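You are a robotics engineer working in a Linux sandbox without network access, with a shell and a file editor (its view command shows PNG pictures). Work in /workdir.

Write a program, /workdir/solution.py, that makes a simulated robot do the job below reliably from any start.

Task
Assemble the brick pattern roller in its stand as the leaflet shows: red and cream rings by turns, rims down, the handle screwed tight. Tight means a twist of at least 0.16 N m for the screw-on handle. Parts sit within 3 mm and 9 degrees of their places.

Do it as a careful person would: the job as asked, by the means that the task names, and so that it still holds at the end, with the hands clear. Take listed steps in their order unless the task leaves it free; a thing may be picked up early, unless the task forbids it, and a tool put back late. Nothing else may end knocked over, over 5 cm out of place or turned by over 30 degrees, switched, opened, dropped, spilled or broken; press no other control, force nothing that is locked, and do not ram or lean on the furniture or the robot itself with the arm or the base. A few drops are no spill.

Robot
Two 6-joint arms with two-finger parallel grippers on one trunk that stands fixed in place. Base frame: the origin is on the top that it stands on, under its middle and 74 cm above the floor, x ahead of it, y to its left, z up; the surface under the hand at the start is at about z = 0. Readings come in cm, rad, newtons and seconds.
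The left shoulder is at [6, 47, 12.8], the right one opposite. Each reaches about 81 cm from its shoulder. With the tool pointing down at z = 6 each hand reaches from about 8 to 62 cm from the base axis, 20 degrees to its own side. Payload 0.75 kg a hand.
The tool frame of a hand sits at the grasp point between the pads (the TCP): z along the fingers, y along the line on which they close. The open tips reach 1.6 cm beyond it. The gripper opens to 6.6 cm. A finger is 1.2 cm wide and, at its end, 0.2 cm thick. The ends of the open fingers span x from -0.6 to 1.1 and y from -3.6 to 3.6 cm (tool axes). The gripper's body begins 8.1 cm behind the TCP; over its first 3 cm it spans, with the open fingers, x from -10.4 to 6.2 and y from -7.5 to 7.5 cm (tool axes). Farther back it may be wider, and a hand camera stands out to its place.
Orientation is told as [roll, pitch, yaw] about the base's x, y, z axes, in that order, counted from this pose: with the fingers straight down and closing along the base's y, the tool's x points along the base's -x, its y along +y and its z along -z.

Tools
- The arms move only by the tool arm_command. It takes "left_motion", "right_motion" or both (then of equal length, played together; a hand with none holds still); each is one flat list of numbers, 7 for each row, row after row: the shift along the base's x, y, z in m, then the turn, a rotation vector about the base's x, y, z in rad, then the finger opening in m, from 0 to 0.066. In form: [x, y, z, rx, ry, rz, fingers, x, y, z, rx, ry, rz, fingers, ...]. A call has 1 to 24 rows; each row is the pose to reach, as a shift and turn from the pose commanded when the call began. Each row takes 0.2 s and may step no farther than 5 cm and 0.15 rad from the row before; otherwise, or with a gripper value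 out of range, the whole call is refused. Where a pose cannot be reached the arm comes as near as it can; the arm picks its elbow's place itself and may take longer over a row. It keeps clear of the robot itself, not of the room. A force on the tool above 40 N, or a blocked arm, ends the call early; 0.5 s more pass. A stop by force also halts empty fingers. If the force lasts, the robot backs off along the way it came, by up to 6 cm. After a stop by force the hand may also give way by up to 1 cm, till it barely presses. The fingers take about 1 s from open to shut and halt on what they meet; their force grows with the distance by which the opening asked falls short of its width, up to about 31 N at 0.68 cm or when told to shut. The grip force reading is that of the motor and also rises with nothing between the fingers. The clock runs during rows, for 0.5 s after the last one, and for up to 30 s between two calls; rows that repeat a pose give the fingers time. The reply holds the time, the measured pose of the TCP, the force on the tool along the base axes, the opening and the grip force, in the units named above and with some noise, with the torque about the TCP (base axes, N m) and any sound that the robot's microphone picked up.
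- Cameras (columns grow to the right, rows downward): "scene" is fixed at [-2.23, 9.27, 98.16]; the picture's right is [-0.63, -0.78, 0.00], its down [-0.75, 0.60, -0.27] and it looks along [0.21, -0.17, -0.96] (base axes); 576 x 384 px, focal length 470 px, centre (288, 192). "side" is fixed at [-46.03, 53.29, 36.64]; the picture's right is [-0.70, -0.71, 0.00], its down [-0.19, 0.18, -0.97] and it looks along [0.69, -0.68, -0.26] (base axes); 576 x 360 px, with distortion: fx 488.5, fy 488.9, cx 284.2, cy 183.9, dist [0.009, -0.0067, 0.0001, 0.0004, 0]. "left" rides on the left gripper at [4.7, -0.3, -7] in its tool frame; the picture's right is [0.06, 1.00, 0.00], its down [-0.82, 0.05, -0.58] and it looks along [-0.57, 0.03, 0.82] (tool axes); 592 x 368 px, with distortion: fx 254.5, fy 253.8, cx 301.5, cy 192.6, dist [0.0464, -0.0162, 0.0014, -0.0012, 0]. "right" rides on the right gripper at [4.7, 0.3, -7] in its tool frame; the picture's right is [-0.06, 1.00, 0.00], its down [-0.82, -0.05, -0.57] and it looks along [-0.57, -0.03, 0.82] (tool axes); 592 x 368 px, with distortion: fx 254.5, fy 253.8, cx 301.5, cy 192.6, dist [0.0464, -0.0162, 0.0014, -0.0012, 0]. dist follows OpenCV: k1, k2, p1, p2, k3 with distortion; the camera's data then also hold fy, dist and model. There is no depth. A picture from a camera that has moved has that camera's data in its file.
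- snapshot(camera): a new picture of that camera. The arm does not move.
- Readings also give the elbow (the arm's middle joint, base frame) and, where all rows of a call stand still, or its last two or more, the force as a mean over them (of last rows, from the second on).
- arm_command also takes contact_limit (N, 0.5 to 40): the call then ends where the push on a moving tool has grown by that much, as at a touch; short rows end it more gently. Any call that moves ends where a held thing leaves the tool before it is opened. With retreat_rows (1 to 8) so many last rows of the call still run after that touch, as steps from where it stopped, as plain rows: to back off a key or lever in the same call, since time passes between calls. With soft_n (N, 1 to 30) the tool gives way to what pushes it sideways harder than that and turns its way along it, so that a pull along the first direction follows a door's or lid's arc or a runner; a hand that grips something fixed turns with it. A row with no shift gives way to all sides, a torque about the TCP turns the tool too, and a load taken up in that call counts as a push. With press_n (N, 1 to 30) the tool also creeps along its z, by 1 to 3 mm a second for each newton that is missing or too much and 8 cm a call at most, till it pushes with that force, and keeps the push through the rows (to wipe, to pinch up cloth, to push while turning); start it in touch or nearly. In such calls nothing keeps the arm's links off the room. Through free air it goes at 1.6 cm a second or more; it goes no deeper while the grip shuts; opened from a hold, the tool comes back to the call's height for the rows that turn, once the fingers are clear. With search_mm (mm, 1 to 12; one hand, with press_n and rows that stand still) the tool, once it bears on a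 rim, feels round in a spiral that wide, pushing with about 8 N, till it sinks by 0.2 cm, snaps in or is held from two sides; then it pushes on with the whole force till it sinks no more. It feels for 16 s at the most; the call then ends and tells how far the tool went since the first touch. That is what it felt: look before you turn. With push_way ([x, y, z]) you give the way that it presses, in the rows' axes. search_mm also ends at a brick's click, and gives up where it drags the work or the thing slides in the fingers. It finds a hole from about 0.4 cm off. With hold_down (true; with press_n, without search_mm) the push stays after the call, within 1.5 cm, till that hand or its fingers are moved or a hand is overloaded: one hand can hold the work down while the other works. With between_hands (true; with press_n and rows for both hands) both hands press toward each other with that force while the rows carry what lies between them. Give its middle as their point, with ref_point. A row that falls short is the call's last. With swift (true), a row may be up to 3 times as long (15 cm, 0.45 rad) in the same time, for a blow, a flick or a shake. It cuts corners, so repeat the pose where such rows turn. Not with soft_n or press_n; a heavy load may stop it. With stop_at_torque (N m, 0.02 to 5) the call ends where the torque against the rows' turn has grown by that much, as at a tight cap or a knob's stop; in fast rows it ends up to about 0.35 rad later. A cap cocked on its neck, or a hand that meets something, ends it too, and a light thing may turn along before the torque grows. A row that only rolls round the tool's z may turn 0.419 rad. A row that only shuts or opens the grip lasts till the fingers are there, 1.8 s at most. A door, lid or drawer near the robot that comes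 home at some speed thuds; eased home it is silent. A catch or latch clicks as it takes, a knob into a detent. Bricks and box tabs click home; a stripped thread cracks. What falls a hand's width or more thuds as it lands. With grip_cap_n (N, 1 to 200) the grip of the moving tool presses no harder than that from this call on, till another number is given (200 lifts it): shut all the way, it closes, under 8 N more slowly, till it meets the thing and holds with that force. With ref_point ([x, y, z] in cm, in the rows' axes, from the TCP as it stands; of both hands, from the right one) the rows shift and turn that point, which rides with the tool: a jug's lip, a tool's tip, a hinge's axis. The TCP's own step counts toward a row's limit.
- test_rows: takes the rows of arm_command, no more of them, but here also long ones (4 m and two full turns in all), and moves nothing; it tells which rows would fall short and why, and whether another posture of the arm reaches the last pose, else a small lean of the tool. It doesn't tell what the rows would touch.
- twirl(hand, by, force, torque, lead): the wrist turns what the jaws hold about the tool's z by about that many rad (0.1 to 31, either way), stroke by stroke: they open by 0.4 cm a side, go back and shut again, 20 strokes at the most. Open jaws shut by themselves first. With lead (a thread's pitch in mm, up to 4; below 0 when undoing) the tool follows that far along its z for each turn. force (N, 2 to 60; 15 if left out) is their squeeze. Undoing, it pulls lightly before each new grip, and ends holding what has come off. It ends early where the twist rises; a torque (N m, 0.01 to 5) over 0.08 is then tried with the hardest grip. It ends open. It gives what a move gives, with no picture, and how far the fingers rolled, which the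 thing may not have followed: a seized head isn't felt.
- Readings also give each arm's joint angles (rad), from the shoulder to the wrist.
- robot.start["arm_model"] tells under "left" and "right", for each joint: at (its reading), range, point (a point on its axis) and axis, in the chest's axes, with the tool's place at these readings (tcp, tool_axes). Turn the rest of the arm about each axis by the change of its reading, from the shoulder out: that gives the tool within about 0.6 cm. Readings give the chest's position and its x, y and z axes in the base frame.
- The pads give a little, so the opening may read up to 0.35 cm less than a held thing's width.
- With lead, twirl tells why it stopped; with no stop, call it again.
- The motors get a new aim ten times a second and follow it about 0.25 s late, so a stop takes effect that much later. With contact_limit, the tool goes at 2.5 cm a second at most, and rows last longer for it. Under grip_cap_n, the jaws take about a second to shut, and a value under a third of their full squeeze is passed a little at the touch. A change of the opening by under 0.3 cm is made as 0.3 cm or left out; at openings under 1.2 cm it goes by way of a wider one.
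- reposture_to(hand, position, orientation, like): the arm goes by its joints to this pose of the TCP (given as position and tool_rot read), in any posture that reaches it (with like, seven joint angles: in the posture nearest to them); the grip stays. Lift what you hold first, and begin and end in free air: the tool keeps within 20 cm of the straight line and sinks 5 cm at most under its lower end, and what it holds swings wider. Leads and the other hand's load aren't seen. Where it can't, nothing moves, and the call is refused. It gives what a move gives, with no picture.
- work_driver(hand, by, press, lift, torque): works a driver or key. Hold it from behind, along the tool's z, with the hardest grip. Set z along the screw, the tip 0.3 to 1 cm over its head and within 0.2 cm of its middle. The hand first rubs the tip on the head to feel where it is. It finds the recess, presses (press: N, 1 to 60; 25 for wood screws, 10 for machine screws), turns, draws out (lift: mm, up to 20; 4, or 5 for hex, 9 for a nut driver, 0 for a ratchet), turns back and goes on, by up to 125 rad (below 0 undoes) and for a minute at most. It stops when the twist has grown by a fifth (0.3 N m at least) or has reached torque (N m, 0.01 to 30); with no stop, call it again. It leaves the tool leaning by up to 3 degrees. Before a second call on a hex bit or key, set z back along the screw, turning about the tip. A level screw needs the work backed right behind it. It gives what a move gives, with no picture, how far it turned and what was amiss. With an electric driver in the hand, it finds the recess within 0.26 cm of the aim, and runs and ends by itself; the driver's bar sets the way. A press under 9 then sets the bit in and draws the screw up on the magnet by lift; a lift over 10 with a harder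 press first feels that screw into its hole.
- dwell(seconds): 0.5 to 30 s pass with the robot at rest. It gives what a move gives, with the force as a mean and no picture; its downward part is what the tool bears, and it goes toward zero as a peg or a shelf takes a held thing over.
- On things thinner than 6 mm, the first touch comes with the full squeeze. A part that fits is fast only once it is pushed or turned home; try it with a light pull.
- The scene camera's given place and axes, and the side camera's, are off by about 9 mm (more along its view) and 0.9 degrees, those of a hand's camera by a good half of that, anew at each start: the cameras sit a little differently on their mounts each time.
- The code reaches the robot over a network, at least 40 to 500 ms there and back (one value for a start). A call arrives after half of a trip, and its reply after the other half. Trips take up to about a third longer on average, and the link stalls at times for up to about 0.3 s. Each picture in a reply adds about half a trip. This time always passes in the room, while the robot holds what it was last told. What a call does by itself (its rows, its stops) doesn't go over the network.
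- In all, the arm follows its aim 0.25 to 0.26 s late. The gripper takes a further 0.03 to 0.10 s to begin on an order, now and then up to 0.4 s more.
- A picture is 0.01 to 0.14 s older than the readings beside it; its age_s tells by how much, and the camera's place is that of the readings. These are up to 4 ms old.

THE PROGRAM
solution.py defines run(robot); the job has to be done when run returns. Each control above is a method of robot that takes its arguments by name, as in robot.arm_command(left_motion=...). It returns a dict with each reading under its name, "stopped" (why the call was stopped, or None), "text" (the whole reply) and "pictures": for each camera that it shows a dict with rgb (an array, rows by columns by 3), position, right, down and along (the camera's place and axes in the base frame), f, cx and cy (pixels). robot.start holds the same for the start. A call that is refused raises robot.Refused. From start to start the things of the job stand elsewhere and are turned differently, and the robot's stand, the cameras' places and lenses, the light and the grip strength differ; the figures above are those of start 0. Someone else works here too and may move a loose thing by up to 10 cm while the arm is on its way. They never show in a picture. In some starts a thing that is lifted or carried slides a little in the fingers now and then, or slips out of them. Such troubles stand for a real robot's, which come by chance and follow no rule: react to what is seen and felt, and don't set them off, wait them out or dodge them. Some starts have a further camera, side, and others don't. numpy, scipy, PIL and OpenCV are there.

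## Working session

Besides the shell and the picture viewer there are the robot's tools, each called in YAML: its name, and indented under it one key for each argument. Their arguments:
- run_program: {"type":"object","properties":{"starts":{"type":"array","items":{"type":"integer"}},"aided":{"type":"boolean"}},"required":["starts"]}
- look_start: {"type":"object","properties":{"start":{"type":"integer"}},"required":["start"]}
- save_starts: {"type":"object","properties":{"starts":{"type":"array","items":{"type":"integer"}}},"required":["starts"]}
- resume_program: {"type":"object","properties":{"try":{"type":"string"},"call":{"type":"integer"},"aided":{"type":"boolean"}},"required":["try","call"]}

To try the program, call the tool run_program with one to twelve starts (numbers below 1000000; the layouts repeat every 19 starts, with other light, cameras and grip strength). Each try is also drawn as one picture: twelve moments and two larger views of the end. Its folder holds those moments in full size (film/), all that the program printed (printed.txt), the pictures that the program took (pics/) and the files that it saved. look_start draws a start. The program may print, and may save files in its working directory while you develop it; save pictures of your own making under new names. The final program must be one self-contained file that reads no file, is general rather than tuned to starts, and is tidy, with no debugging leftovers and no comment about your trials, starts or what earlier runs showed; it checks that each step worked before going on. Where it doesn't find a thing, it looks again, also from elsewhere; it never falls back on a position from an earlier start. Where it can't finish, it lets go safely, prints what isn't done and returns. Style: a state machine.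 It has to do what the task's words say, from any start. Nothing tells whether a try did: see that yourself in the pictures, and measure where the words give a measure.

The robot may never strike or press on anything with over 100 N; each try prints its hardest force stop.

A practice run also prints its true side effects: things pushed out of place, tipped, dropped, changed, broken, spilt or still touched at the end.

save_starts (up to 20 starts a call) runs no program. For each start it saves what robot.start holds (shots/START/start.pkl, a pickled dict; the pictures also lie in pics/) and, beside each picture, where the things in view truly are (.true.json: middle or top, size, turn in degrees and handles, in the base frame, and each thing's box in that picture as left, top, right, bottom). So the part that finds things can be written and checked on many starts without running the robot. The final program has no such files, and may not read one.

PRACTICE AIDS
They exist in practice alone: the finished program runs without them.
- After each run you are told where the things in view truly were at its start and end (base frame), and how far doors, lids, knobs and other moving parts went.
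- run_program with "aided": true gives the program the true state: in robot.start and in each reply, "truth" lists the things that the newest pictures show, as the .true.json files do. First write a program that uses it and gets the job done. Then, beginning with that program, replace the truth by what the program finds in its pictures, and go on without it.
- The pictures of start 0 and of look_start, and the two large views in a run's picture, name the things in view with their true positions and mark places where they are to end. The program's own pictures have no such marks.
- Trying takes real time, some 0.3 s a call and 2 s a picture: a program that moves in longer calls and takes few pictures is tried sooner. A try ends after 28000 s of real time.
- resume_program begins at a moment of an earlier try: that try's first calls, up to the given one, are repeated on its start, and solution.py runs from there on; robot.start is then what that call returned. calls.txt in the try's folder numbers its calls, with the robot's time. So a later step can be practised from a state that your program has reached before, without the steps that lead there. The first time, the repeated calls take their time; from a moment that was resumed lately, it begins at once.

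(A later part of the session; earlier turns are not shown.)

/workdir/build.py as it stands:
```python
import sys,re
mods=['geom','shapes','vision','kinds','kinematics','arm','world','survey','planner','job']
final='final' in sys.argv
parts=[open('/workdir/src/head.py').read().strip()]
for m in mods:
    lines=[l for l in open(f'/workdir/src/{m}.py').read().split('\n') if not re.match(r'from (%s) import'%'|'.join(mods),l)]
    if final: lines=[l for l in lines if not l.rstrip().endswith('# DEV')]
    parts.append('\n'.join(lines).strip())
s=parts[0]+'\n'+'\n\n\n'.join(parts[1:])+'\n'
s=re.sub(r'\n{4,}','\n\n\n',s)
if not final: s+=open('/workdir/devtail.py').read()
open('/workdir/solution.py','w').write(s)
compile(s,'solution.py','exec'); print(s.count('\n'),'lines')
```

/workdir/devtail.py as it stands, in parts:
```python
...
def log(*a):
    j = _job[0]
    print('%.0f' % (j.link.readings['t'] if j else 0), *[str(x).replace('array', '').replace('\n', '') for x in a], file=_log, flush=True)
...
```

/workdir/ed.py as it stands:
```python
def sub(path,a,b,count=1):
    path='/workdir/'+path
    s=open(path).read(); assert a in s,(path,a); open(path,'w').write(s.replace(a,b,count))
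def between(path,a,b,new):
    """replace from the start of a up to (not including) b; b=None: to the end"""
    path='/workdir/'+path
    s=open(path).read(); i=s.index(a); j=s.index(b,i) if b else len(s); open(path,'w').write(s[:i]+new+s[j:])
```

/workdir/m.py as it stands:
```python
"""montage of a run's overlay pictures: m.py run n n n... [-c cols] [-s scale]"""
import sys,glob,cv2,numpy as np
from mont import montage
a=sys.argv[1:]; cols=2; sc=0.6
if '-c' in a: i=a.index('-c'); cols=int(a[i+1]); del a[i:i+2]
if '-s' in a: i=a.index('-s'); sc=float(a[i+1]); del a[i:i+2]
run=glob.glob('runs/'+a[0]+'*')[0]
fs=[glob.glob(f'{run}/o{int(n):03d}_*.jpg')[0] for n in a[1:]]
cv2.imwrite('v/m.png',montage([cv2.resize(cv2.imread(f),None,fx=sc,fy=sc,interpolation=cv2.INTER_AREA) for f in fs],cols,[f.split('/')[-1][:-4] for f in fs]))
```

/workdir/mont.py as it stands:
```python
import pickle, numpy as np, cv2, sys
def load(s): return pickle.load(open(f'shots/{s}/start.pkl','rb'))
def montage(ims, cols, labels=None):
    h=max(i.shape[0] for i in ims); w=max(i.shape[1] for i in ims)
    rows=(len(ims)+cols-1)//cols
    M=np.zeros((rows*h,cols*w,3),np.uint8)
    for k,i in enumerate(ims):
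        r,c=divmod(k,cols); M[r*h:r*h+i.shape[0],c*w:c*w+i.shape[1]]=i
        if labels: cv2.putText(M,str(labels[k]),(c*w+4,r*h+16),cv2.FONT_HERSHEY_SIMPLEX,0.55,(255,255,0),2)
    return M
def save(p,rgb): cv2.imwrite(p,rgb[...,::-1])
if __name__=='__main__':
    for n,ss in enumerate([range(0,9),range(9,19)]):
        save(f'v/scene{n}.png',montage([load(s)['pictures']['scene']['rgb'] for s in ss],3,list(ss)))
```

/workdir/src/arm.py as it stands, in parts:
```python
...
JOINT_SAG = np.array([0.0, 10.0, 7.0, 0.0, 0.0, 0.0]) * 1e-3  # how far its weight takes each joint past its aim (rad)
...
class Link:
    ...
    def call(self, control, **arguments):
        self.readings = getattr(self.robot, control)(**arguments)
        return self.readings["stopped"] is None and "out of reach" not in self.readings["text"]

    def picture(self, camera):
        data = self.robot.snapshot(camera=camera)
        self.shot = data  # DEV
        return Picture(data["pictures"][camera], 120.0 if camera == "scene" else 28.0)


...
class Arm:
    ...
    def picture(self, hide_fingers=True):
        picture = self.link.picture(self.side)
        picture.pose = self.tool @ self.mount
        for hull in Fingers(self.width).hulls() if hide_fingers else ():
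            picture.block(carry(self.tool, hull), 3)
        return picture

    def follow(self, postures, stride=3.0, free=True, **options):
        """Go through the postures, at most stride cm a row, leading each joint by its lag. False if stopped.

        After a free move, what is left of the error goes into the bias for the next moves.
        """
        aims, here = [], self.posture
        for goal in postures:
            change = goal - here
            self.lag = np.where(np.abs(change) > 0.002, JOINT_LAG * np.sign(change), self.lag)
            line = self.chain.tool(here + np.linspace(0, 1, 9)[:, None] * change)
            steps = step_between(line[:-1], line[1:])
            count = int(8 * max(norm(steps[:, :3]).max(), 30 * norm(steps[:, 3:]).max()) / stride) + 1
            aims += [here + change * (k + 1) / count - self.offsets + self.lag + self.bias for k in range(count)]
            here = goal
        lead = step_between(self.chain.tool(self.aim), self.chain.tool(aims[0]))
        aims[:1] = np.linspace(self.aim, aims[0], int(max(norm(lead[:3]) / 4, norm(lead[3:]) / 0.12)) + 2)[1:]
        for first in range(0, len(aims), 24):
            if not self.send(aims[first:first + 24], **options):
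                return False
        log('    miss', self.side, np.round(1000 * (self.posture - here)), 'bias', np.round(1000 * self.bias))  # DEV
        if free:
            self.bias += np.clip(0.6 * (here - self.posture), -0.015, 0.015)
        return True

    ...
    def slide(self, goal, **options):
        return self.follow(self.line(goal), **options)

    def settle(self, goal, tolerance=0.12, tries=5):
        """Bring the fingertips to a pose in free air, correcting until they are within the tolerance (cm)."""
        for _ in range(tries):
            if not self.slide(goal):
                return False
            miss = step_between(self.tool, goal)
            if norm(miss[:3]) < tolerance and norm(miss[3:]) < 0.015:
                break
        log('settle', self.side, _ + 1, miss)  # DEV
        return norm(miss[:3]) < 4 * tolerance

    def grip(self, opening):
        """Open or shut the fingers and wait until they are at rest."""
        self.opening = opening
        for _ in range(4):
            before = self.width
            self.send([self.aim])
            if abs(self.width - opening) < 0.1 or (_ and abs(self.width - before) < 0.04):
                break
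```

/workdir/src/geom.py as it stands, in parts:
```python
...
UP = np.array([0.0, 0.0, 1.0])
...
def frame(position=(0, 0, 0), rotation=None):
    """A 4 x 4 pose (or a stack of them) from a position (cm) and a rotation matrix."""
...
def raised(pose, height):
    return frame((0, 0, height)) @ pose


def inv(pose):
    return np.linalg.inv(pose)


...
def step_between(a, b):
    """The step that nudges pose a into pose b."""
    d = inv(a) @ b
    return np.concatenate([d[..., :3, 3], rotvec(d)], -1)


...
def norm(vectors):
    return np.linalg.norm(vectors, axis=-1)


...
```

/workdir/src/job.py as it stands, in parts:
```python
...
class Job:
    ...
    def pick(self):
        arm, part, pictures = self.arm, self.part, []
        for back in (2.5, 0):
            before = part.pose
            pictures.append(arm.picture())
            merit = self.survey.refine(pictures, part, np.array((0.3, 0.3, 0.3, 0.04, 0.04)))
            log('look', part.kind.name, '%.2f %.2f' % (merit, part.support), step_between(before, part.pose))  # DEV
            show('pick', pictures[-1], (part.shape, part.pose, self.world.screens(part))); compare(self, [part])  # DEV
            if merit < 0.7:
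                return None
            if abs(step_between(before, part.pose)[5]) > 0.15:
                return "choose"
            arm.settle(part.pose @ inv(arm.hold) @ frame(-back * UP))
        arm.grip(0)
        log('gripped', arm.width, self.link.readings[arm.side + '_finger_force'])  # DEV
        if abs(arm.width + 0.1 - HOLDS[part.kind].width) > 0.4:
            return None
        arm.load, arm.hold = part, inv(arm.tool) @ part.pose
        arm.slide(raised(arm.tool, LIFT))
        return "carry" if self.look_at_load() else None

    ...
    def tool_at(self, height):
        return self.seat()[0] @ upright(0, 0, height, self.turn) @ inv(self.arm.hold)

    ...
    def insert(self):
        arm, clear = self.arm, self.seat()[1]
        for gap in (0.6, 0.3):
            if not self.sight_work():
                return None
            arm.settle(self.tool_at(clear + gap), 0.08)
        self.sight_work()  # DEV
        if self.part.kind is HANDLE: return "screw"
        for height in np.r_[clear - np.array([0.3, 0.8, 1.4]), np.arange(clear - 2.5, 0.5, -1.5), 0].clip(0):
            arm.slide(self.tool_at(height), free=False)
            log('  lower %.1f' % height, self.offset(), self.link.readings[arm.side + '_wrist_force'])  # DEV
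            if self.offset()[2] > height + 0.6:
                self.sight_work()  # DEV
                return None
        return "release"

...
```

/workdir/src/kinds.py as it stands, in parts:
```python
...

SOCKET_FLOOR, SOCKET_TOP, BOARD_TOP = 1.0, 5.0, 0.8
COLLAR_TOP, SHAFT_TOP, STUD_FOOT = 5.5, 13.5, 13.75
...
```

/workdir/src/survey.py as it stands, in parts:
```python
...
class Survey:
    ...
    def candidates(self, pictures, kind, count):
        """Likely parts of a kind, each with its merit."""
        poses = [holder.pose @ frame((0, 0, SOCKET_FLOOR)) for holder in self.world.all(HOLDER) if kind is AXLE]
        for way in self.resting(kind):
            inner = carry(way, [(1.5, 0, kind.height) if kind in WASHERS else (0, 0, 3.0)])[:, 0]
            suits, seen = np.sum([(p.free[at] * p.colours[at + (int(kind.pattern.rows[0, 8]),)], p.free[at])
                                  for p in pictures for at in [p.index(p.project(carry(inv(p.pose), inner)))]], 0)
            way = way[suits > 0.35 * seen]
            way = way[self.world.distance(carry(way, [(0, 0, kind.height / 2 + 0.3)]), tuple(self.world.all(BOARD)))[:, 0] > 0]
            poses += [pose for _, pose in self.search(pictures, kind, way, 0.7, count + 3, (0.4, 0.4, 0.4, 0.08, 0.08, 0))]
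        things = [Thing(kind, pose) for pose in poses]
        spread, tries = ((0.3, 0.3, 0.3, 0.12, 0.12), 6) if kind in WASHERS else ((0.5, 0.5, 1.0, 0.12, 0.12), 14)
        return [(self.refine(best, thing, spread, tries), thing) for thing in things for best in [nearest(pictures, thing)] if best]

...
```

```bash
cd /workdir && grep -v "miss \|pic " runs/017_start0/log.txt | cut -c1-230 | head -70
```

```text
128 STATE carry call 54 done 0
128 route 0.6367843615871064
128 travel right height 0 margin 0.00 least 0.29 [ 1.172  0.493  1.032  0.403  1.797 -1.936]
132 travel left height 20 margin -0.03 least 2.47 [ 1.238 -0.279  2.108  0.077  0.817 -0.656]
138 STATE insert call 56 done 0
138 in hand 0.75 [-0.015 -0.009  0.014 -0.     0.002 -0.008] width 1.35
138   sight 0.88 0.75 [ 0.089  0.539  2.855  0.034  0.02  -0.008] [0.045 0.16  0.391 0.011 0.008 0.014] moved [ 0.059 -0.127 -0.365  0.008  0.011  0.012]
138   sight 0.79 0.81 [-0.345  0.269  2.666 -0.003  0.02  -0.025] [0.461 0.05  0.351 0.008 0.014 0.025] moved [ 0.016 -0.363  0.167 -0.015  0.005  0.002]
138 fused [ 0.11   0.327  3.049  0.011  0.022 -0.017]
138   truth axle [17.  -2.1 14.9] err [-0.29  0.17 -0.09] yaw 1.0 err -0.3 tilt 1.0/1
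138   truth stand [17.3 -2.1  2.5] err [-0.19 -0.03 -0.54] yaw -89.0 err 0.6 tilt 0.7/0
145 settle right 5 [-0.066 -0.024  0.164 -0.004  0.001 -0.001]
145 in hand 0.74 [-0.018 -0.009 -0.01  -0.002  0.001  0.012] width 1.35
145   sight 0.86 0.74 [-0.044 -0.357  0.701 -0.018 -0.003  0.007] [0.037 0.179 0.344 0.014 0.007 0.013] moved [-0.352  0.031  0.024 -0.001  0.019  0.002]
145   sight 0.77 0.80 [-0.249 -0.156  0.446 -0.008  0.001  0.001] [0.461 0.052 0.353 0.009 0.015 0.025] moved [-0.347 -0.249  0.44  -0.022  0.014 -0.004]
145 fused [-0.051 -0.202  0.563 -0.015 -0.003  0.008]
145   truth axle [17.3 -2.3 12.6] err [-0.2   0.1  -0.13] yaw 2.0 err 0.1 tilt 0.8/1
145   truth stand [17.3 -2.1  2.5] err [-0.32  0.01 -0.39] yaw -89.0 err 0.7 tilt 0.2/0
153 settle right 5 [ 0.01  -0.048 -0.227  0.01   0.005 -0.005]
153 in hand 0.77 [ 0.176 -0.093 -0.    -0.009 -0.017  0.004] width 1.35
153   sight 0.90 0.73 [-0.016 -0.078  0.363  0.042  0.005  0.007] [0.037 0.195 0.338 0.017 0.007 0.014] moved [-0.542  0.06  -0.483  0.01  -0.001 -0.005]
153   sight 0.78 0.79 [-0.133  0.08   0.366 -0.004 -0.008 -0.003] [0.458 0.052 0.362 0.009 0.014 0.025] moved [-0.088 -0.551 -0.019 -0.034 -0.003 -0.004]
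153 fused [-0.018  0.067  0.47   0.006  0.002  0.004]
153   truth axle [17.2 -2.3 12.3] err [-0.29  0.12 -0.29] yaw 1.0 err 0.9 tilt 0.5/1
153   truth stand [17.3 -2.1  2.5] err [-0.3   0.04 -0.76] yaw -89.0 err 0.6 tilt 0.7/0
156   lower 3.7 [ 0.176 -0.106  4.073 -0.009 -0.004 -0.004] [6.9, 16.6, 1.4]
157   lower 3.2 [ 0.27  -0.095  3.476 -0.012 -0.007 -0.007] [3.4, 6.8, 2.1]
158   lower 2.6 [ 0.292 -0.153  3.279 -0.014 -0.009 -0.003] [1.0, 2.9, 3.8]
158 in hand 0.77 [-0.115  0.029 -0.002  0.003  0.011 -0.015] width 1.35
158   sight 0.89 0.77 [ 0.142 -0.563 -0.846 -0.013  0.005 -0.015] [0.035 0.192 0.31  0.015 0.007 0.013] moved [-0.453  0.052  0.127  0.003  0.003 -0.004]
158   sight 0.78 0.78 [ 0.248 -0.024 -0.98  -0.004 -0.006 -0.02 ] [0.497 0.055 0.375 0.009 0.018 0.026] moved [-0.117 -0.578  0.288 -0.039  0.002  0.   ]
158 fused [ 0.12  -0.122 -1.119 -0.019  0.002 -0.012]
158   truth axle [17.3 -2.1 10.9] err [-0.32  0.13 -0.08] yaw 1.0 err -0.4 tilt 1.2/1
158   truth stand [17.3 -2.1  2.5] err [-0.31  0.09 -0.36] yaw -89.0 err 0.3 tilt 0.6/0
158 real time 17 cpu 2
```

```bash
cd /workdir && python m.py 017_start0 2 4 5 6; grep "miss" runs/017_start0/log.txt | cut -c1-120
```

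```text
132     miss right [ 2.  7.  2. -2.  2.  4.] bias [ -2.  -5. -13.   5.   1.   4.]
138     miss left [-9.  2.  7. -2.  4. -1.] bias [-5. -8. -4. -0. -2. -1.]
141     miss right [ 1.  1.  6.  2. -2.  3.] bias [ -3.  -9. -14.   6.  -0.   1.]
142     miss right [ 0. -2.  4. -4. -4.  3.] bias [ -4. -10. -17.   5.   1.  -1.]
143     miss right [-2. -2. -3.  1.  1. -6.] bias [ -4.  -9. -20.   7.   3.  -3.]
144     miss right [-4. -2. -3.  2.  3. -1.] bias [ -3.  -8. -18.   6.   3.   0.]
145     miss right [-4. -2. -1.  2.  1. -1.] bias [ -1.  -7. -16.   4.   1.   1.]
148     miss right [-1.  6.  1.  1. -3. -4.] bias [  2.  -6. -15.   3.   1.   1.]
149     miss right [-1.  9.  1.  1. -3. -4.] bias [  2. -10. -16.   2.   3.   3.]
151     miss right [-1.  9.  1.  1. -2. -4.] bias [  3. -15. -16.   1.   5.   6.]
152     miss right [-1.  9.  0.  1.  2. -4.] bias [  4. -21. -17.   1.   6.   8.]
153     miss right [ 2.  6. -2.  0.  7.  5.] bias [  5. -26. -17.  -0.   5.  10.]
156     miss right [ 3. -4. -9. -4.  2.  9.] bias [  4. -30. -16.  -0.   0.   7.]
157     miss right [ 5. -6. -3. -6. -7. 11.] bias [  4. -30. -16.  -0.   0.   7.]
158     miss right [  5.  -9. -13.  -7.   3.  11.] bias [  4. -30. -16.  -0.   0.   7.]
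```

View /workdir/v/m.png

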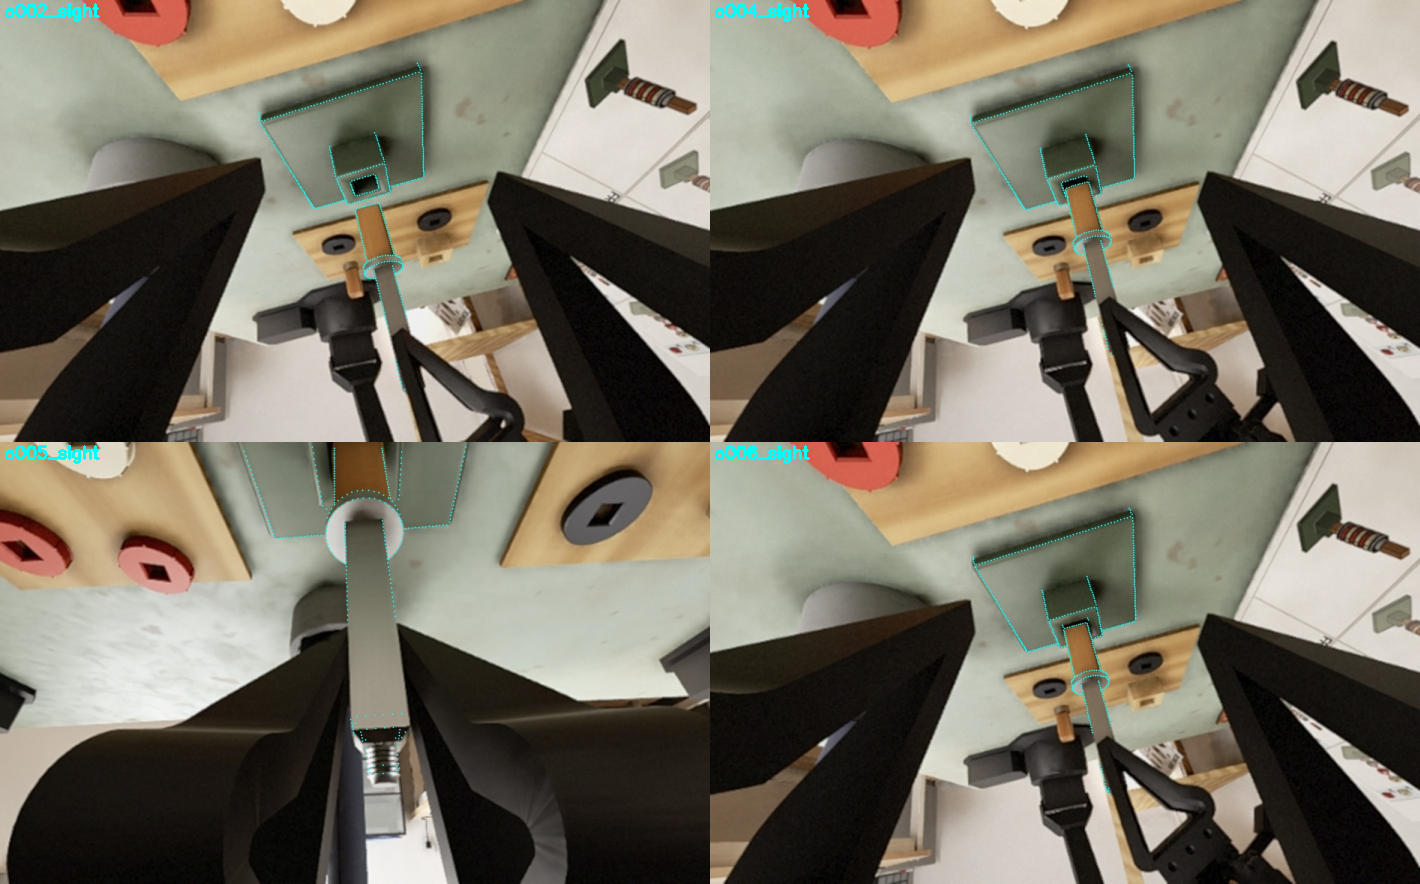

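```bash
cd /workdir && python - <<'EOF'
from ed import *
between('src/arm.py','    def settle(self','    def grip(self','''    def settle(self, goal, tolerance=0.12, tries=3):
        """Bring the tool to a pose in free air. Each correction takes a run-up from above in all joints, so that
        none sticks."""
        done = self.slide(goal)
        posture = self.chain.posture(goal, self.posture)
        run_up = self.chain.posture(raised(goal, 1.0), posture) - posture
        run_up = posture + np.copysign(np.maximum(np.abs(run_up), 0.012), run_up)
        for _ in range(tries):
            miss = step_between(goal, self.tool)
            log('  settle', _, miss)  # DEV
            if not done or (norm(miss[:3]) < tolerance and norm(miss[3:]) < 0.012):
                break
            done = self.follow([run_up, run_up, posture, posture])
        else: log('  settle end', step_between(goal, self.tool))  # DEV
        return done

''')
sub('src/arm.py',"self.bias += np.clip(0.6 * (here - self.posture), -0.015, 0.015)","self.bias = np.clip(self.bias + 0.7 * (here - self.posture), -JOINT_SAG - 0.018, -JOINT_SAG + 0.018)")
sub('src/job.py',"for gap in (0.6, 0.3):","for gap in (1.2, 0.8):")
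sub('src/job.py',"arm.settle(self.tool_at(clear + gap), 0.08)","arm.settle(self.tool_at(clear + gap), 0.1)")
sub('src/job.py',"arm.settle(part.pose @ inv(arm.hold) @ frame(-back * UP))","(arm.settle if back else arm.slide)(part.pose @ inv(arm.hold) @ frame(-back * UP))\n        log('at grasp', step_between(part.pose @ inv(arm.hold), arm.tool))  # DEV")
EOF
python build.py
```

```text
1440 lines
```

resume_program:
  try: "015_start0"
  call: 54
  aided: true

```text
start 0: the program ran to its end; ended at 163 s after 23 calls; force stops 0; side effects: rol axle is still touched; picture: runs/018_start0/film.png
truly, at the start (base frame, cm): roller stand middle [17.3, -2.1, 2.5], turned -89.0 degrees; roller axle middle [25.5, -27.5, 8.3], turned -90.0 degrees; end disc middle [11.5, -19.0, 1.3], turned -90.0 degrees; red pattern ring middle [11.0, 21.0, 1.4], turned -90.0 degrees; cream pattern ring middle [17.7, 12.0, 1.4], turned 1.0 degrees; red pattern ring middle [8.7, 13.3, 1.4], turned 76.0 degrees; cream pattern ring middle [28.0, 21.0, 1.4], turned -90.0 degrees; red pattern ring middle [20.9, 24.8, 1.4], turned -85.0 degrees; cream pattern ring middle [26.3, 12.9, 1.4], turned -59.0 degrees; end disc middle [25.5, -19.0, 1.3], turned -90.0 degrees; screw-on handle middle [11.5, -28.0, 3.6], turned -90.0 degrees; roller leaflet middle [46.6, -9.7, 13.3], turned -89.0 degrees; ring parts board middle [19.5, 16.5, 0.4], turned -90.0 degrees; axle parts board middle [19.5, -23.5, 1.9], turned -90.0 degrees; grey trial tile middle [51.0, -41.5, 0.4], turned -99.0 degrees
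truly, at the end (base frame, cm): roller stand middle [17.3, -2.1, 2.5], turned -89.0 degrees; roller axle middle [17.3, -2.1, 9.1], turned 2.0 degrees; end disc middle [11.5, -19.0, 1.3], turned -90.0 degrees; red pattern ring middle [11.0, 21.0, 1.4], turned -90.0 degrees; cream pattern ring middle [17.7, 12.0, 1.4], turned 1.0 degrees; red pattern ring middle [8.7, 13.3, 1.4], turned 76.0 degrees; cream pattern ring middle [28.0, 21.0, 1.4], turned -90.0 degrees; red pattern ring middle [20.9, 24.8, 1.4], turned -85.0 degrees; cream pattern ring middle [26.3, 12.9, 1.4], turned -59.0 degrees; end disc middle [25.5, -19.0, 1.3], turned -90.0 degrees; screw-on handle middle [11.4, -28.0, 3.6], turned -90.0 degrees; ring parts board middle [19.5, 16.5, 0.4], turned -90.0 degrees; axle parts board middle [19.5, -23.5, 1.9], turned -90.0 degrees; roller leaflet middle [46.6, -9.7, 13.3], turned -89.0 degrees
```

```bash
cd /workdir && grep -v "miss \|pic " runs/018_start0/log.txt | cut -c1-200 | head -120
```

```text
128 STATE carry call 54 done 0
128 route 0.6367843615871064
128 travel right height 0 margin 0.00 least 0.29 [ 1.172  0.493  1.032  0.403  1.797 -1.936]
132 travel left height 20 margin -0.03 least 2.47 [ 1.238 -0.279  2.108  0.077  0.817 -0.656]
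138 STATE insert call 56 done 0
138 in hand 0.60 [-0.016 -0.13  -0.222 -0.011 -0.002  0.047] width 1.35
138   sight 0.88 0.73 [0.02  0.555 2.39  0.032 0.024 0.01 ] [0.045 0.161 0.391 0.011 0.008 0.014] moved [ 0.057 -0.127 -0.367  0.008  0.011  0.012]
138   sight 0.77 0.81 [ 0.161  0.28   2.354  0.    -0.007  0.02 ] [0.463 0.051 0.351 0.008 0.014 0.025] moved [ 0.016 -0.364  0.165 -0.014  0.005  0.002]
138 fused [0.034 0.383 2.383 0.014 0.02  0.006]
138   truth axle [17.  -2.1 14.5] err [-0.25  0.13  0.07] yaw 1.0 err 2.8 tilt 0.9/1
138   truth stand [17.3 -2.1  2.5] err [ 0.04  0.08 -0.1 ] yaw -89.0 err 2.5 tilt 1.5/0
140   settle 0 [ 0.284 -0.045  0.582 -0.01  -0.003  0.006]
142   settle 1 [ 0.139  0.023  0.182 -0.001 -0.006  0.005]
144   settle 2 [ 0.172  0.011  0.165  0.002  0.003 -0.   ]
146   settle end [ 0.002 -0.045 -0.073 -0.002  0.002  0.   ]
146 in hand 0.67 [-0.02   0.055 -0.13   0.     0.005 -0.03 ] width 1.35
146   sight 0.84 0.74 [ 0.034 -0.422  1.413 -0.009  0.005 -0.019] [0.039 0.187 0.368 0.016 0.007 0.013] moved [-0.666 -0.042 -0.366 -0.003  0.019 -0.029]
146   sight 0.76 0.84 [-0.304 -0.175  1.167 -0.011  0.008 -0.036] [0.466 0.051 0.354 0.008 0.015 0.025] moved [-0.615 -0.326  0.03  -0.025  0.025 -0.034]
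146 fused [ 0.023 -0.237  1.377 -0.016  0.004 -0.02 ]
146   truth axle [17.3 -2.2 13.4] err [-0.24  0.12 -0.07] yaw 1.0 err 0.8 tilt 1.5/1
146   truth stand [17.3 -2.1  2.5] err [-0.24  0.03 -0.35] yaw -89.0 err 2.0 tilt 0.7/0
149   settle 0 [-0.149 -0.025 -0.34   0.007  0.004 -0.006]
150   settle 1 [-0.103  0.016 -0.202  0.004 -0.003 -0.001]
152   settle 2 [-0.116 -0.209 -0.009  0.001 -0.003  0.   ]
154   settle end [ 0.07   0.1    0.044 -0.     0.    -0.001]
154 in hand 0.75 [-0.005  0.106 -0.044  0.016  0.002 -0.014] width 1.35
154   sight 0.88 0.75 [-0.15   0.055  0.559  0.001 -0.     0.001] [0.037 0.164 0.346 0.011 0.007 0.013] moved [-0.101  0.04   0.126 -0.002  0.016 -0.019]
154   sight 0.75 0.82 [-0.313  0.058  0.547  0.005  0.005 -0.014] [0.461 0.052 0.352 0.009 0.014 0.025] moved [-0.307 -0.27   0.228 -0.022  0.013 -0.027]
154 fused [-0.152  0.034  0.647  0.003  0.    -0.002]
154   truth axle [17.2 -2.3 12.7] err [-0.19  0.08 -0.06] yaw 2.0 err 0.2 tilt 0.4/0
154   truth stand [17.3 -2.1  2.5] err [-0.31  0.07 -0.31] yaw -89.0 err 1.3 tilt 0.3/0
157   lower 3.7 [ 0.057 -0.057  3.724 -0.005 -0.002 -0.003] [0.1, 2.0, 3.1]
158   lower 3.2 [ 0.064 -0.103  3.24  -0.006 -0.002  0.   ] [1.4, 2.1, 3.2]
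159   lower 2.6 [ 0.024 -0.07   2.579 -0.004  0.002 -0.002] [0.3, 1.9, 2.8]
160   lower 1.5 [-0.004 -0.021  1.517 -0.003  0.001 -0.   ] [1.8, 2.5, 3.3]
162   lower 0.0 [ 0.225 -0.027  0.992  0.002 -0.009 -0.012] [4.5, 5.4, 17.8]
162 in hand 0.71 [-0.165 -0.013 -0.01  -0.004  0.015 -0.004] width 1.35
162   sight 0.86 0.56 [-0.029 -0.064 -2.953  0.005  0.012 -0.014] [0.037 0.17  0.276 0.01  0.007 0.015] moved [-0.296  0.067 -0.155  0.002 -0.001 -0.012]
162   sight 0.77 0.76 [-0.028 -0.025 -3.126 -0.     0.004 -0.005] [0.506 0.069 0.377 0.011 0.019 0.027] moved [-0.233 -0.285  0.143 -0.02   0.006 -0.017]
162 fused [-0.028 -0.005 -3.081  0.003  0.012 -0.013]
162   truth axle [17.3 -2.1  9.1] err [-0.27  0.15 -0.13] yaw 2.0 err -0.6 tilt 0.1/0
162   truth stand [17.3 -2.1  2.5] err [-0.28  0.16 -0.25] yaw -89.0 err 1.2 tilt 0.6/0
162 real time 18 cpu 3
```

```bash
cd /workdir && ls runs; grep -l "" runs/0{07,08,09,10,11,12}*/printed.txt 2>/dev/null | while read f; do echo "== $f"; tail -c 600 $f; done 2>/dev/null | cut -c1-300 | head -70; cat shots/0/pics/000_scene.true.json | python -c "
import json,sys
d=json.load(sys.stdin)
print([k for k in d])
for t in d['things']: print({k:v for k,v in t.items() if k!='box'})" | head -8
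```

```text
002_start4
003_start0
004_start0
005_start0
006_start0
006_start21
006_start28
008_start0
008_start21
009_start0
009_start120
009_start134
010_start120
011_start120
012_start120
013_start120
013_start3
014_start191
014_start194
014_start197
014_start198
014_start201
014_start203
014_start206
015_start0
016_start0
017_start0
018_start0
== runs/008_start0/printed.txt
t_gripper_width: 6.6
left_finger_force: 0.1
left_joint angles: [0.414, -0.326, 0.0, 1.82, 0.04, 1.119, 0.175]
left_elbow: [2.3, 48.59, 43.1]
righ
[[ 0.562 -0.104  1.92   0.     1.326  0.562]
 [ 0.562 -0.104  1.92  -3.142 -1.326 -2.579]]
3.299999999999997 [ 0.002  0.005  0.016 -0.002 -0.005 -0.002] t: 103.8
left_position: [38.74, 31.9, 28.29]
left_tool_rot: [-0.147, -0.517, -0.192]
left_wrist_force: [-0.7, -0.3, -2.0]
left_moment: [0.17, 0.1, 0.0]
left_gripper_width: 6.6
left_finger_force: 0.1
left_joint angles: [0.412, -0.326, 0.0, 1.819, 0.04, 1.117, 0.173]
left_elbow: [2.3, 48.59, 43.1]
rig
== runs/008_start21/printed.txt
ft_gripper_width: 6.61
left_finger_force: 0.1
left_joint angles: [0.414, -0.319, 0.0, 1.817, 0.035, 1.124, 0.182]
left_elbow: [2.6, 48.49, 43.2]
[[ 0.562 -0.104  1.92   0.     1.326  0.562]
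 [ 0.562 -0.104  1.92  -3.142 -1.326 -2.58 ]]
2.9000000000000057 [-0.002  0.005  0.012 -0.009 -0.008 -0.005] t: 72.2
left_position: [38.83, 31.92, 28.17]
left_tool_rot: [-0.143, -0.506, -0.187]
left_wrist_force: [0.6, -1.3, -1.9]
left_moment: [0.17, 0.19, 0.0]
left_gripper_width: 6.61
left_finger_force: 0.1
left_joint angles: [0.414, -0.319, 0.0, 1.815, 0.035, 1.124, 0.182]
left_elbow: [2.49, 48.51, 43.18]
== runs/009_start0/printed.txt
~~~~~~^^^^^^^^^^^^^^^^^^^^^^^^^^^^^^^^^^^
  File "solution.py", line 643, in send
    done = self.link.call("arm_command", **{self.side + "_motion": rows.ravel().tolist()}, **options)
  File "solution.py", line 531, in call
    self.readings = getattr(self.robot, control)(**arguments)
                    ~~~~~~~~~~~~~~~~~~~~~~~~~~~~^^^^^^^^^^^^^
           ~~~~~~~~~~~~^^
Refused: row 1 steps farther than a row can; nothing moved
== runs/009_start120/printed.txt
~~~~~~^^^^^^^^^^^^^^^^^^^^^^^^^^^^^^^^^^^
  File "solution.py", line 643, in send
    done = self.link.call("arm_command", **{self.side + "_motion": rows.ravel().tolist()}, **options)
  File "solution.py", line 531, in call
    self.readings = getattr(self.robot, control)(**arguments)
                    ~~~~~~~~~~~~~~~~~~~~~~~~~~~~^^^^^^^^^^^^^
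           ~~~~~~~~~~~~^^
Refused: row 1 steps farther than a row can; nothing moved
== runs/009_start134/printed.txt
~~~~~~^^^^^^^^^^^^^^^^^^^^^^^^^^^^^^^^^^^
  File "solution.py", line 643, in send
    done = self.link.call("arm_command", **{self.side + "_motion": rows.ravel().tolist()}, **options)
  File "solution.py", line 531, in call
    self.readings = getattr(self.robot, control)(**arguments)
                    ~~~~~~~~~~~~~~~~~~~~~~~~~~~~^^^^^^^^^^^^^
           ~~~~~~~~~~~~^^
['time_s', 'things']
{'name': 'roller stand', 'centre': [17.3, -2.1, 2.5], 'size': [13.0, 13.0, 5.0], 'yaw': -89.0, 'tilt': 0, 'foot_top_z': [0.0, 5.0]}
{'name': 'roller axle', 'centre': [25.5, -27.5, 8.3], 'size': [3.0, 3.0, 14.6], 'yaw': -90.0, 'tilt': 0, 'foot_top_z': [1.0, 15.6]}
{'name': 'end disc', 'centre': [11.5, -19.0, 1.3], 'size': [4.8, 4.8, 0.9], 'yaw': -90.0, 'tilt': 0, 'foot_top_z': [0.8, 1.7]}
{'name': 'red pattern ring', 'centre': [11.0, 21.0, 1.4], 'size': [4.5, 4.5, 1.1], 'yaw': -90.0, 'tilt': 0, 'foot_top_z': [0.8, 1.9]}
{'name': 'cream pattern ring', 'centre': [17.7, 12.0, 1.4], 'size': [4.5, 4.5, 1.1], 'yaw': 1.0, 'tilt': 0, 'foot_top_z': [0.8, 1.9]}
{'name': 'red pattern ring', 'centre': [8.7, 13.3, 1.4], 'size': [4.5, 4.5, 1.1], 'yaw': 76.0, 'tilt': 0, 'foot_top_z': [0.8, 1.9]}
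{'name': 'cream pattern ring', 'centre': [28.0, 21.0, 1.4], 'size': [4.5, 4.5, 1.1], 'yaw': -90.0, 'tilt': 0, 'foot_top_z': [0.8, 1.9]}
```

View /workdir/runs/018_start0/film.png

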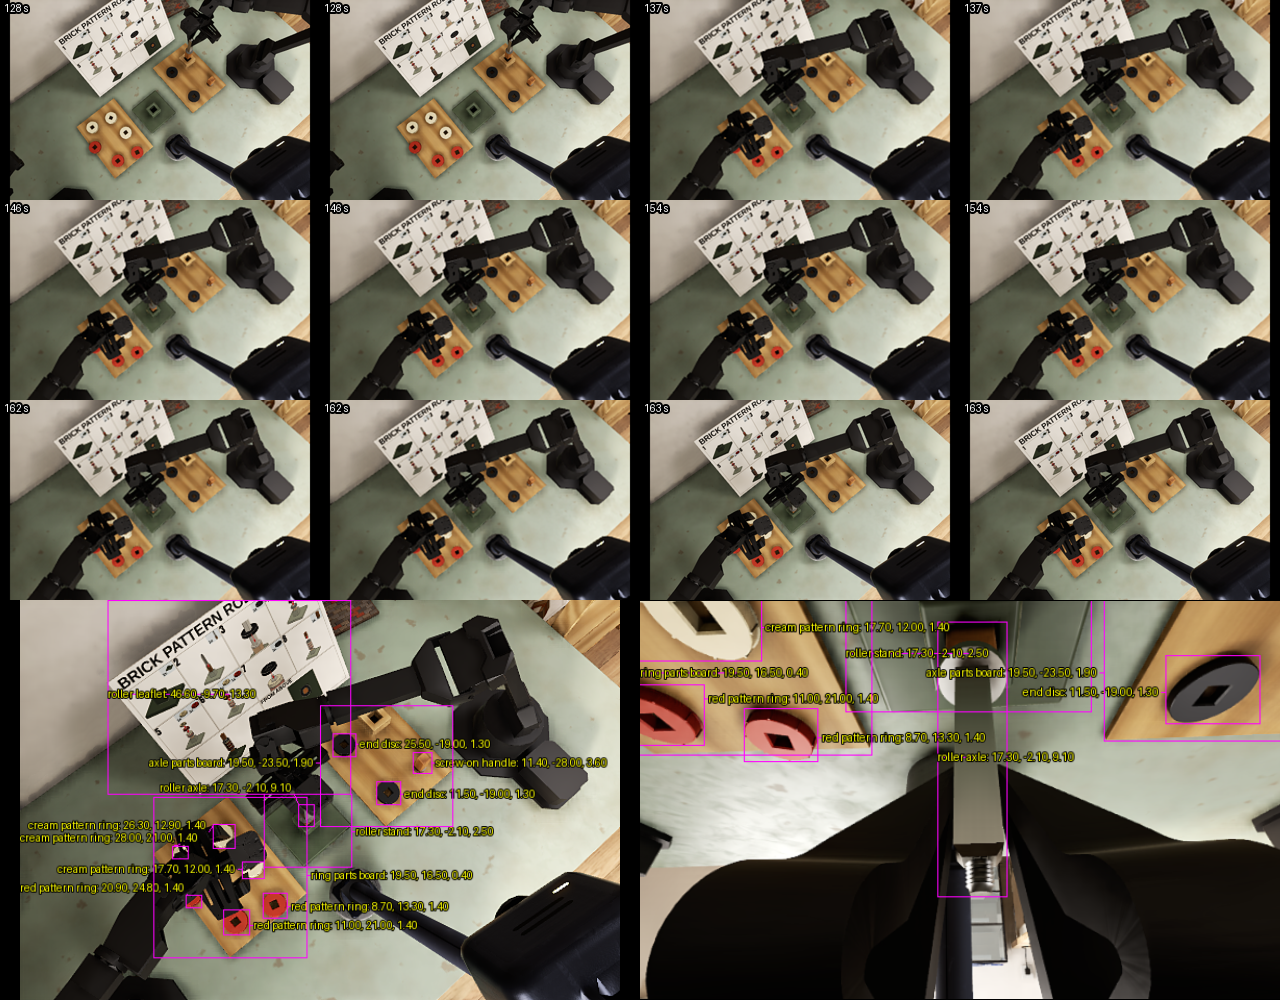

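```bash
cd /workdir && cat > patch.py <<'EOF'
global T
def T(job, *names):
    job.link.picture('left')
    for x in job.link.shot.get('truth') or []:
        if any(n in x['name'] for n in names): log('   T', x['name'], x['centre'], x['yaw'], x['tilt'])
a=job.arm
job.link.call('dwell', seconds=0.5)
a.aim = a.reading
T(job,'roller axle','stand')
a.opening=2.2
job.link.call('arm_command', right_motion=[0,0,0.004,0,0,0,0.022]*6)
T(job,'roller axle','stand')
EOF
ls runs/018_start0/*.pkl | grep ck; tail -3 runs/018_start0/calls.txt; echo "018_start0/ck056.pkl none" > resume.txt
```

```text
runs/018_start0/ck054.pkl
runs/018_start0/ck056.pkl
75 161.8 s arm_command
76 162.2 s snapshot
77 163.0 s snapshot
```

resume_program:
  try: "018_start0"
  call: 77
  aided: true

```text
start 0: the program ran to its end; ended at 168 s after 4 calls; force stops 0; side effects: none; picture: runs/019_start0/film.png
truly, at the start (base frame, cm): roller stand middle [17.3, -2.1, 2.5], turned -89.0 degrees; roller axle middle [25.5, -27.5, 8.3], turned -90.0 degrees; end disc middle [11.5, -19.0, 1.3], turned -90.0 degrees; red pattern ring middle [11.0, 21.0, 1.4], turned -90.0 degrees; cream pattern ring middle [17.7, 12.0, 1.4], turned 1.0 degrees; red pattern ring middle [8.7, 13.3, 1.4], turned 76.0 degrees; cream pattern ring middle [28.0, 21.0, 1.4], turned -90.0 degrees; red pattern ring middle [20.9, 24.8, 1.4], turned -85.0 degrees; cream pattern ring middle [26.3, 12.9, 1.4], turned -59.0 degrees; end disc middle [25.5, -19.0, 1.3], turned -90.0 degrees; screw-on handle middle [11.5, -28.0, 3.6], turned -90.0 degrees; roller leaflet middle [46.6, -9.7, 13.3], turned -89.0 degrees; ring parts board middle [19.5, 16.5, 0.4], turned -90.0 degrees; axle parts board middle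 [19.5, -23.5, 1.9], turned -90.0 degrees; grey trial tile middle [51.0, -41.5, 0.4], turned -99.0 degrees
truly, at the end (base frame, cm): roller stand middle [17.3, -2.1, 2.5], turned -89.0 degrees; roller axle middle [17.3, -2.1, 9.1], turned 2.0 degrees; end disc middle [11.5, -19.0, 1.3], turned -90.0 degrees; red pattern ring middle [11.0, 21.0, 1.4], turned -90.0 degrees; cream pattern ring middle [17.7, 12.0, 1.4], turned 1.0 degrees; red pattern ring middle [8.7, 13.3, 1.4], turned 76.0 degrees; cream pattern ring middle [28.0, 21.0, 1.4], turned -90.0 degrees; red pattern ring middle [20.9, 24.8, 1.4], turned -85.0 degrees; cream pattern ring middle [26.3, 12.9, 1.4], turned -59.0 degrees; end disc middle [25.5, -19.0, 1.3], turned -90.0 degrees; screw-on handle middle [11.4, -28.0, 3.6], turned -90.0 degrees; ring parts board middle [19.5, 16.5, 0.4], turned -90.0 degrees; axle parts board middle [19.5, -23.5, 1.9], turned -90.0 degrees; roller leaflet middle [46.6, -9.7, 13.3], turned -89.0 degrees
```

```bash
cd /workdir && cat runs/019_start0/log.txt | cut -c1-200 | head -30
```

```text
165    T roller stand [17.3, -2.1, 2.5] -89.0 0
165    T roller axle [17.3, -2.1, 9.1] 2.0 0
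168    T roller stand [17.3, -2.1, 2.5] -89.0 0
168    T roller axle [17.3, -2.1, 9.1] 2.0 0
168 real time 14 cpu 1
```

```bash
cd /workdir && for r in 003_start0 004_start0 005_start0 009_start120 010_start120 011_start120 012_start120; do echo "== $r $(wc -l < runs/$r/calls.txt) calls"; ls runs/$r | tr '\n' ' '; done; echo; sed -n 1,60p runs/005_start0/solution.py | cut -c1-170; cat probe_an.py | head -30 | cut -c1-200; cat start0/pics/000_scene.json | head -c 600
```

```text
== 003_start0 3 calls
calls.txt film film.png pics printed.txt solution.py == 004_start0 56 calls
calls.txt film film.png pics printed.txt solution.py == 005_start0 72 calls
calls.txt film film.png log.txt pics printed.txt shots.pkl solution.py == 009_start120 9 calls
calls.txt film film.png log.txt pics printed.txt solution.py == 010_start120 35 calls
calls.txt film film.png log.txt pics printed.txt solution.py survey.pkl == 011_start120 35 calls
calls.txt film film.png log.txt pics printed.txt solution.py survey.pkl == 012_start120 263 calls
calls.txt film film.png pics printed.txt probe.pkl solution.py 
import sys; sys.path.insert(0,'/workdir')
from dev import *
def run(robot):
    b=Bot(robot)
    b.go('left',[25,30,22],rpy(0,0,0))
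    # axle from the side
    b.go('right',[33,-38,25],rpy(0,0,1.2))
    b.go('right',[25.5,-30,22],rpy(0,-0.6,1.57)); b.snap('right','axle')
    b.go('right',[25.5,-28,15],rpy(0,-0.6,1.57)); b.snap('right','axle')
    b.go('right',[25.5,-28,11],rpy(0,-0.6,1.57)); b.snap('right','axle')
    b.go('right',[25.5,-28,20],rpy(0,-0.6,1.57))
    b.go('right',[25.5,-27.5,19],rpy(0,-0.6,0.7)); b.snap('right','axle')
    b.go('right',[25.5,-27.5,15],rpy(0,-0.6,0.7)); b.snap('right','axle')
    b.go('right',[25.5,-27.5,19],rpy(0,-0.3,0.7))
    b.go('right',[25.5,-27.5,16],rpy(0,0,0)); b.snap('right','axle')
    b.go('right',[25.5,-27.5,22],rpy(0,0,0))
    b.go('right',[11.5,-26,18],rpy(0,0,1.57))
    b.go('right',[11.5,-27,8],rpy(0,-0.3,1.57)); b.snap('right','handle')
    b.go('right',[11.5,-27,6],rpy(0,-0.4,1.57)); b.snap('right','handle')
    b.go('right',[11.5,-27,18],rpy(0,0,1.57))
    b.go('right',[17.3,-2,18],rpy(0,0,1.57))
    b.go('right',[17.3,-2,9],rpy(0,-0.4,1.57)); b.snap('right','stand')
    b.go('right',[17.3,-2,9],rpy(0,-0.4,1.0)); b.snap('right','stand')
    b.go('right',[17.3,1,9],rpy(0,0.0,1.57)); b.snap('right','stand')
    b.go('right',[22,-5,18],rpy(0,0,0))
    b.go('left',[22,12,22],rpy(0,-0.9,-1.57)); b.snap('left','hand')
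    b.go('left',[22,12,30],rpy(0,-0.9,-1.57)); b.snap('left','hand')
    b.go('right',[22,-5,18],rpy(0,0,1.57)); b.snap('left','hand')
    b.go('left',[22,12,22],rpy(0,-0.9,-1.57)); b.snap('left','hand')
    for g in (0.045,0.02,0.0):
        b.rel('right',[0,0,0],g=g,hold=3); b.snap('right','fingers'); b.snap('left','fingers')
    b.save()
import sys; sys.path.insert(0,'/workdir/src')
from world import *
import pickle,re,collections
np.set_printoptions(precision=1,suppress=True,linewidth=190)
out,start,_=pickle.load(open('runs/012_start120/probe.pkl','rb'))
class R: pass
r=R(); r.start=start; A=Arm(Link(r),'left'); C=collections.Counter(); B=[[],[]]
for i,(P,t) in enumerate(out):
    m=re.search(r'\(row (\d+): ([^;]*);',t); C[(i<170,m.group(2) if m else t[:50])]+=1
    if m and 'meet' in m.group(2) and int(m.group(1))>1:
        q=A.chain.solve(P[int(m.group(1))-1])[0][0]; B[int(i>=170)].append(q)
print(C)
for k,c in((0,(0,0)),(1,(6,47))):
    Q=np.array(B[k]); M,rad=A.spheres(Q,6.6); d=norm(M[...,:2]-c)-rad
    if k==1: d=d+100*(M[...,2]>24)+100*(np.arange(len(rad))>=len(rad)-2)
    j=d.argmin(1); n=np.arange(len(j)); T=np.column_stack([M[n,j],d[n,j],j]); T=T[np.argsort(T[:,2])]
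    print(k,len(T)); print(' '.join(str(t) for t in T[::3 if k==0 else 2]))
Q=np.array(B[0]); e,w,T=A.chain.links(Q); keep=T[:,1,3]<22; e,w,T=e[keep],w[keep],T[keep]
pts=[(0,0,1.6),(0,0,-5),(0,0,-10),(0,0,-15),(0,0,-20),(-10,0,-11),(6,0,-9),(0,7,-10),(0,-7,-10)]
P=np.concatenate([carry(T,pts),((w+e)/2)[:,None]],1); d=norm(P[...,:2])
print(len(d),np.percentile(d,[0,5,20,50,80,100],axis=0))
o=np.argsort(P[:,2,2])
for i in o[::3]: print(P[i,2],np.round(d[i]))
from mont import *
F=[];Bad=[]
for i,(P,t) in enumerate(out):
    m=re.search(r'row ([\d, ]+) \(row',t); bad=[int(x)-1 for x in m.group(1).split(',')] if m else []
    for k in range(24): (Bad if k in bad[:1] else F if k not in bad else []).append(P[k])
F=np.array(F); Bad=np.array(Bad)
def cloud(T):
{"position": [-2.23, 9.27, 98.16], "right": [-0.6279, -0.7783, 0.0], "down": [-0.7484, 0.6038, -0.2746], "along": [0.2137, -0.1724, -0.9616], "f": 470.3, "cx": 288.0, "cy": 192.0, "age_s": 0.051}
```

```bash
cd /workdir && cat > patch.py <<'EOF'
global T
def T(job, *names):
    job.link.picture('left')
    for x in job.link.shot.get('truth') or []:
        if any(n in x['name'] for n in names): log('   T', x['name'], x['centre'], x['yaw'], x['tilt'], job.link.readings['right_wrist_force'], job.link.readings['right_position'])
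job.link.call('arm_command', right_motion=[0,0,0.02,0,0,0,0.0]*6)
T(job,'roller axle')
job.link.call('arm_command', right_motion=[0,0,0.0,0,0,0,0.022]*6)
T(job,'roller axle')
job.link.call('arm_command', right_motion=[0,0,0.0,0,0,0,0.0]*6)
job.link.call('arm_command', right_motion=[0,0,-0.018,0,0,0,0.0]*6)
T(job,'roller axle')
job.link.call('arm_command', right_motion=[0,0,0.012,0,0,0,0.0]*3)
job.link.call('arm_command', right_motion=[0,0,0.0,0,0,0,0.022]*6)
T(job,'roller axle','stand')
EOF
```

```text
(no output)
```

resume_program:
  try: "018_start0"
  call: 77
  aided: true

```text
start 0: the program ran to its end; ended at 179 s after 10 calls; force stops 0; side effects: none; picture: runs/020_start0/film.png
truly, at the start (base frame, cm): roller stand middle [17.3, -2.1, 2.5], turned -89.0 degrees; roller axle middle [25.5, -27.5, 8.3], turned -90.0 degrees; end disc middle [11.5, -19.0, 1.3], turned -90.0 degrees; red pattern ring middle [11.0, 21.0, 1.4], turned -90.0 degrees; cream pattern ring middle [17.7, 12.0, 1.4], turned 1.0 degrees; red pattern ring middle [8.7, 13.3, 1.4], turned 76.0 degrees; cream pattern ring middle [28.0, 21.0, 1.4], turned -90.0 degrees; red pattern ring middle [20.9, 24.8, 1.4], turned -85.0 degrees; cream pattern ring middle [26.3, 12.9, 1.4], turned -59.0 degrees; end disc middle [25.5, -19.0, 1.3], turned -90.0 degrees; screw-on handle middle [11.5, -28.0, 3.6], turned -90.0 degrees; roller leaflet middle [46.6, -9.7, 13.3], turned -89.0 degrees; ring parts board middle [19.5, 16.5, 0.4], turned -90.0 degrees; axle parts board middle [19.5, -23.5, 1.9], turned -90.0 degrees; grey trial tile middle [51.0, -41.5, 0.4], turned -99.0 degrees
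truly, at the end (base frame, cm): roller stand middle [17.3, -2.1, 2.5], turned -89.0 degrees; roller axle middle [17.3, -2.1, 9.1], turned 2.0 degrees; end disc middle [11.5, -19.0, 1.3], turned -90.0 degrees; red pattern ring middle [11.0, 21.0, 1.4], turned -90.0 degrees; cream pattern ring middle [17.7, 12.0, 1.4], turned 1.0 degrees; red pattern ring middle [8.7, 13.3, 1.4], turned 76.0 degrees; cream pattern ring middle [28.0, 21.0, 1.4], turned -90.0 degrees; red pattern ring middle [20.9, 24.8, 1.4], turned -85.0 degrees; cream pattern ring middle [26.3, 12.9, 1.4], turned -59.0 degrees; end disc middle [25.5, -19.0, 1.3], turned -90.0 degrees; screw-on handle middle [11.4, -28.0, 3.6], turned -90.0 degrees; ring parts board middle [19.5, 16.5, 0.4], turned -90.0 degrees; axle parts board middle [19.5, -23.5, 1.9], turned -90.0 degrees; roller leaflet middle [46.6, -9.7, 13.3], turned -89.0 degrees
```

```bash
cd /workdir && cat runs/020_start0/log.txt | cut -c1-200 | head -30
```

```text
166    T roller axle [17.3, -2.2, 10.0] 2.0 0 [-3.9, -12.0, -6.0] [17.03, -1.67, 14.29]
169    T roller axle [17.3, -2.2, 9.1] 2.0 0 [-4.0, -8.6, -3.2] [16.99, -1.68, 14.33]
174    T roller axle [17.3, -2.1, 9.1] 1.0 0 [3.9, 3.3, 20.3] [16.97, -1.58, 14.37]
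178    T roller stand [17.3, -2.1, 2.5] -89.0 0 [-2.9, -7.4, -0.9] [17.03, -1.66, 14.12]
178    T roller axle [17.3, -2.1, 9.1] 2.0 0 [-2.9, -7.4, -0.9] [17.03, -1.66, 14.12]
178 real time 7 cpu 1
```

```bash
cd /workdir && rm patch.py && python - <<'EOF'
from ed import *
sub('src/kinds.py',"SOCKET_FLOOR, SOCKET_TOP, BOARD_TOP = 1.0, 5.0, 0.8","SOCKET_FLOOR, SOCKET_TOP, HOLDER_FLOOR, BOARD_TOP = 1.8, 5.0, 1.0, 0.8")
sub('src/survey.py',"frame((0, 0, SOCKET_FLOOR))","frame(HOLDER_FLOOR * UP)")
EOF
python build.py; echo 015_start0/ck054.pkl > resume.txt
```

```text
1440 lines
```

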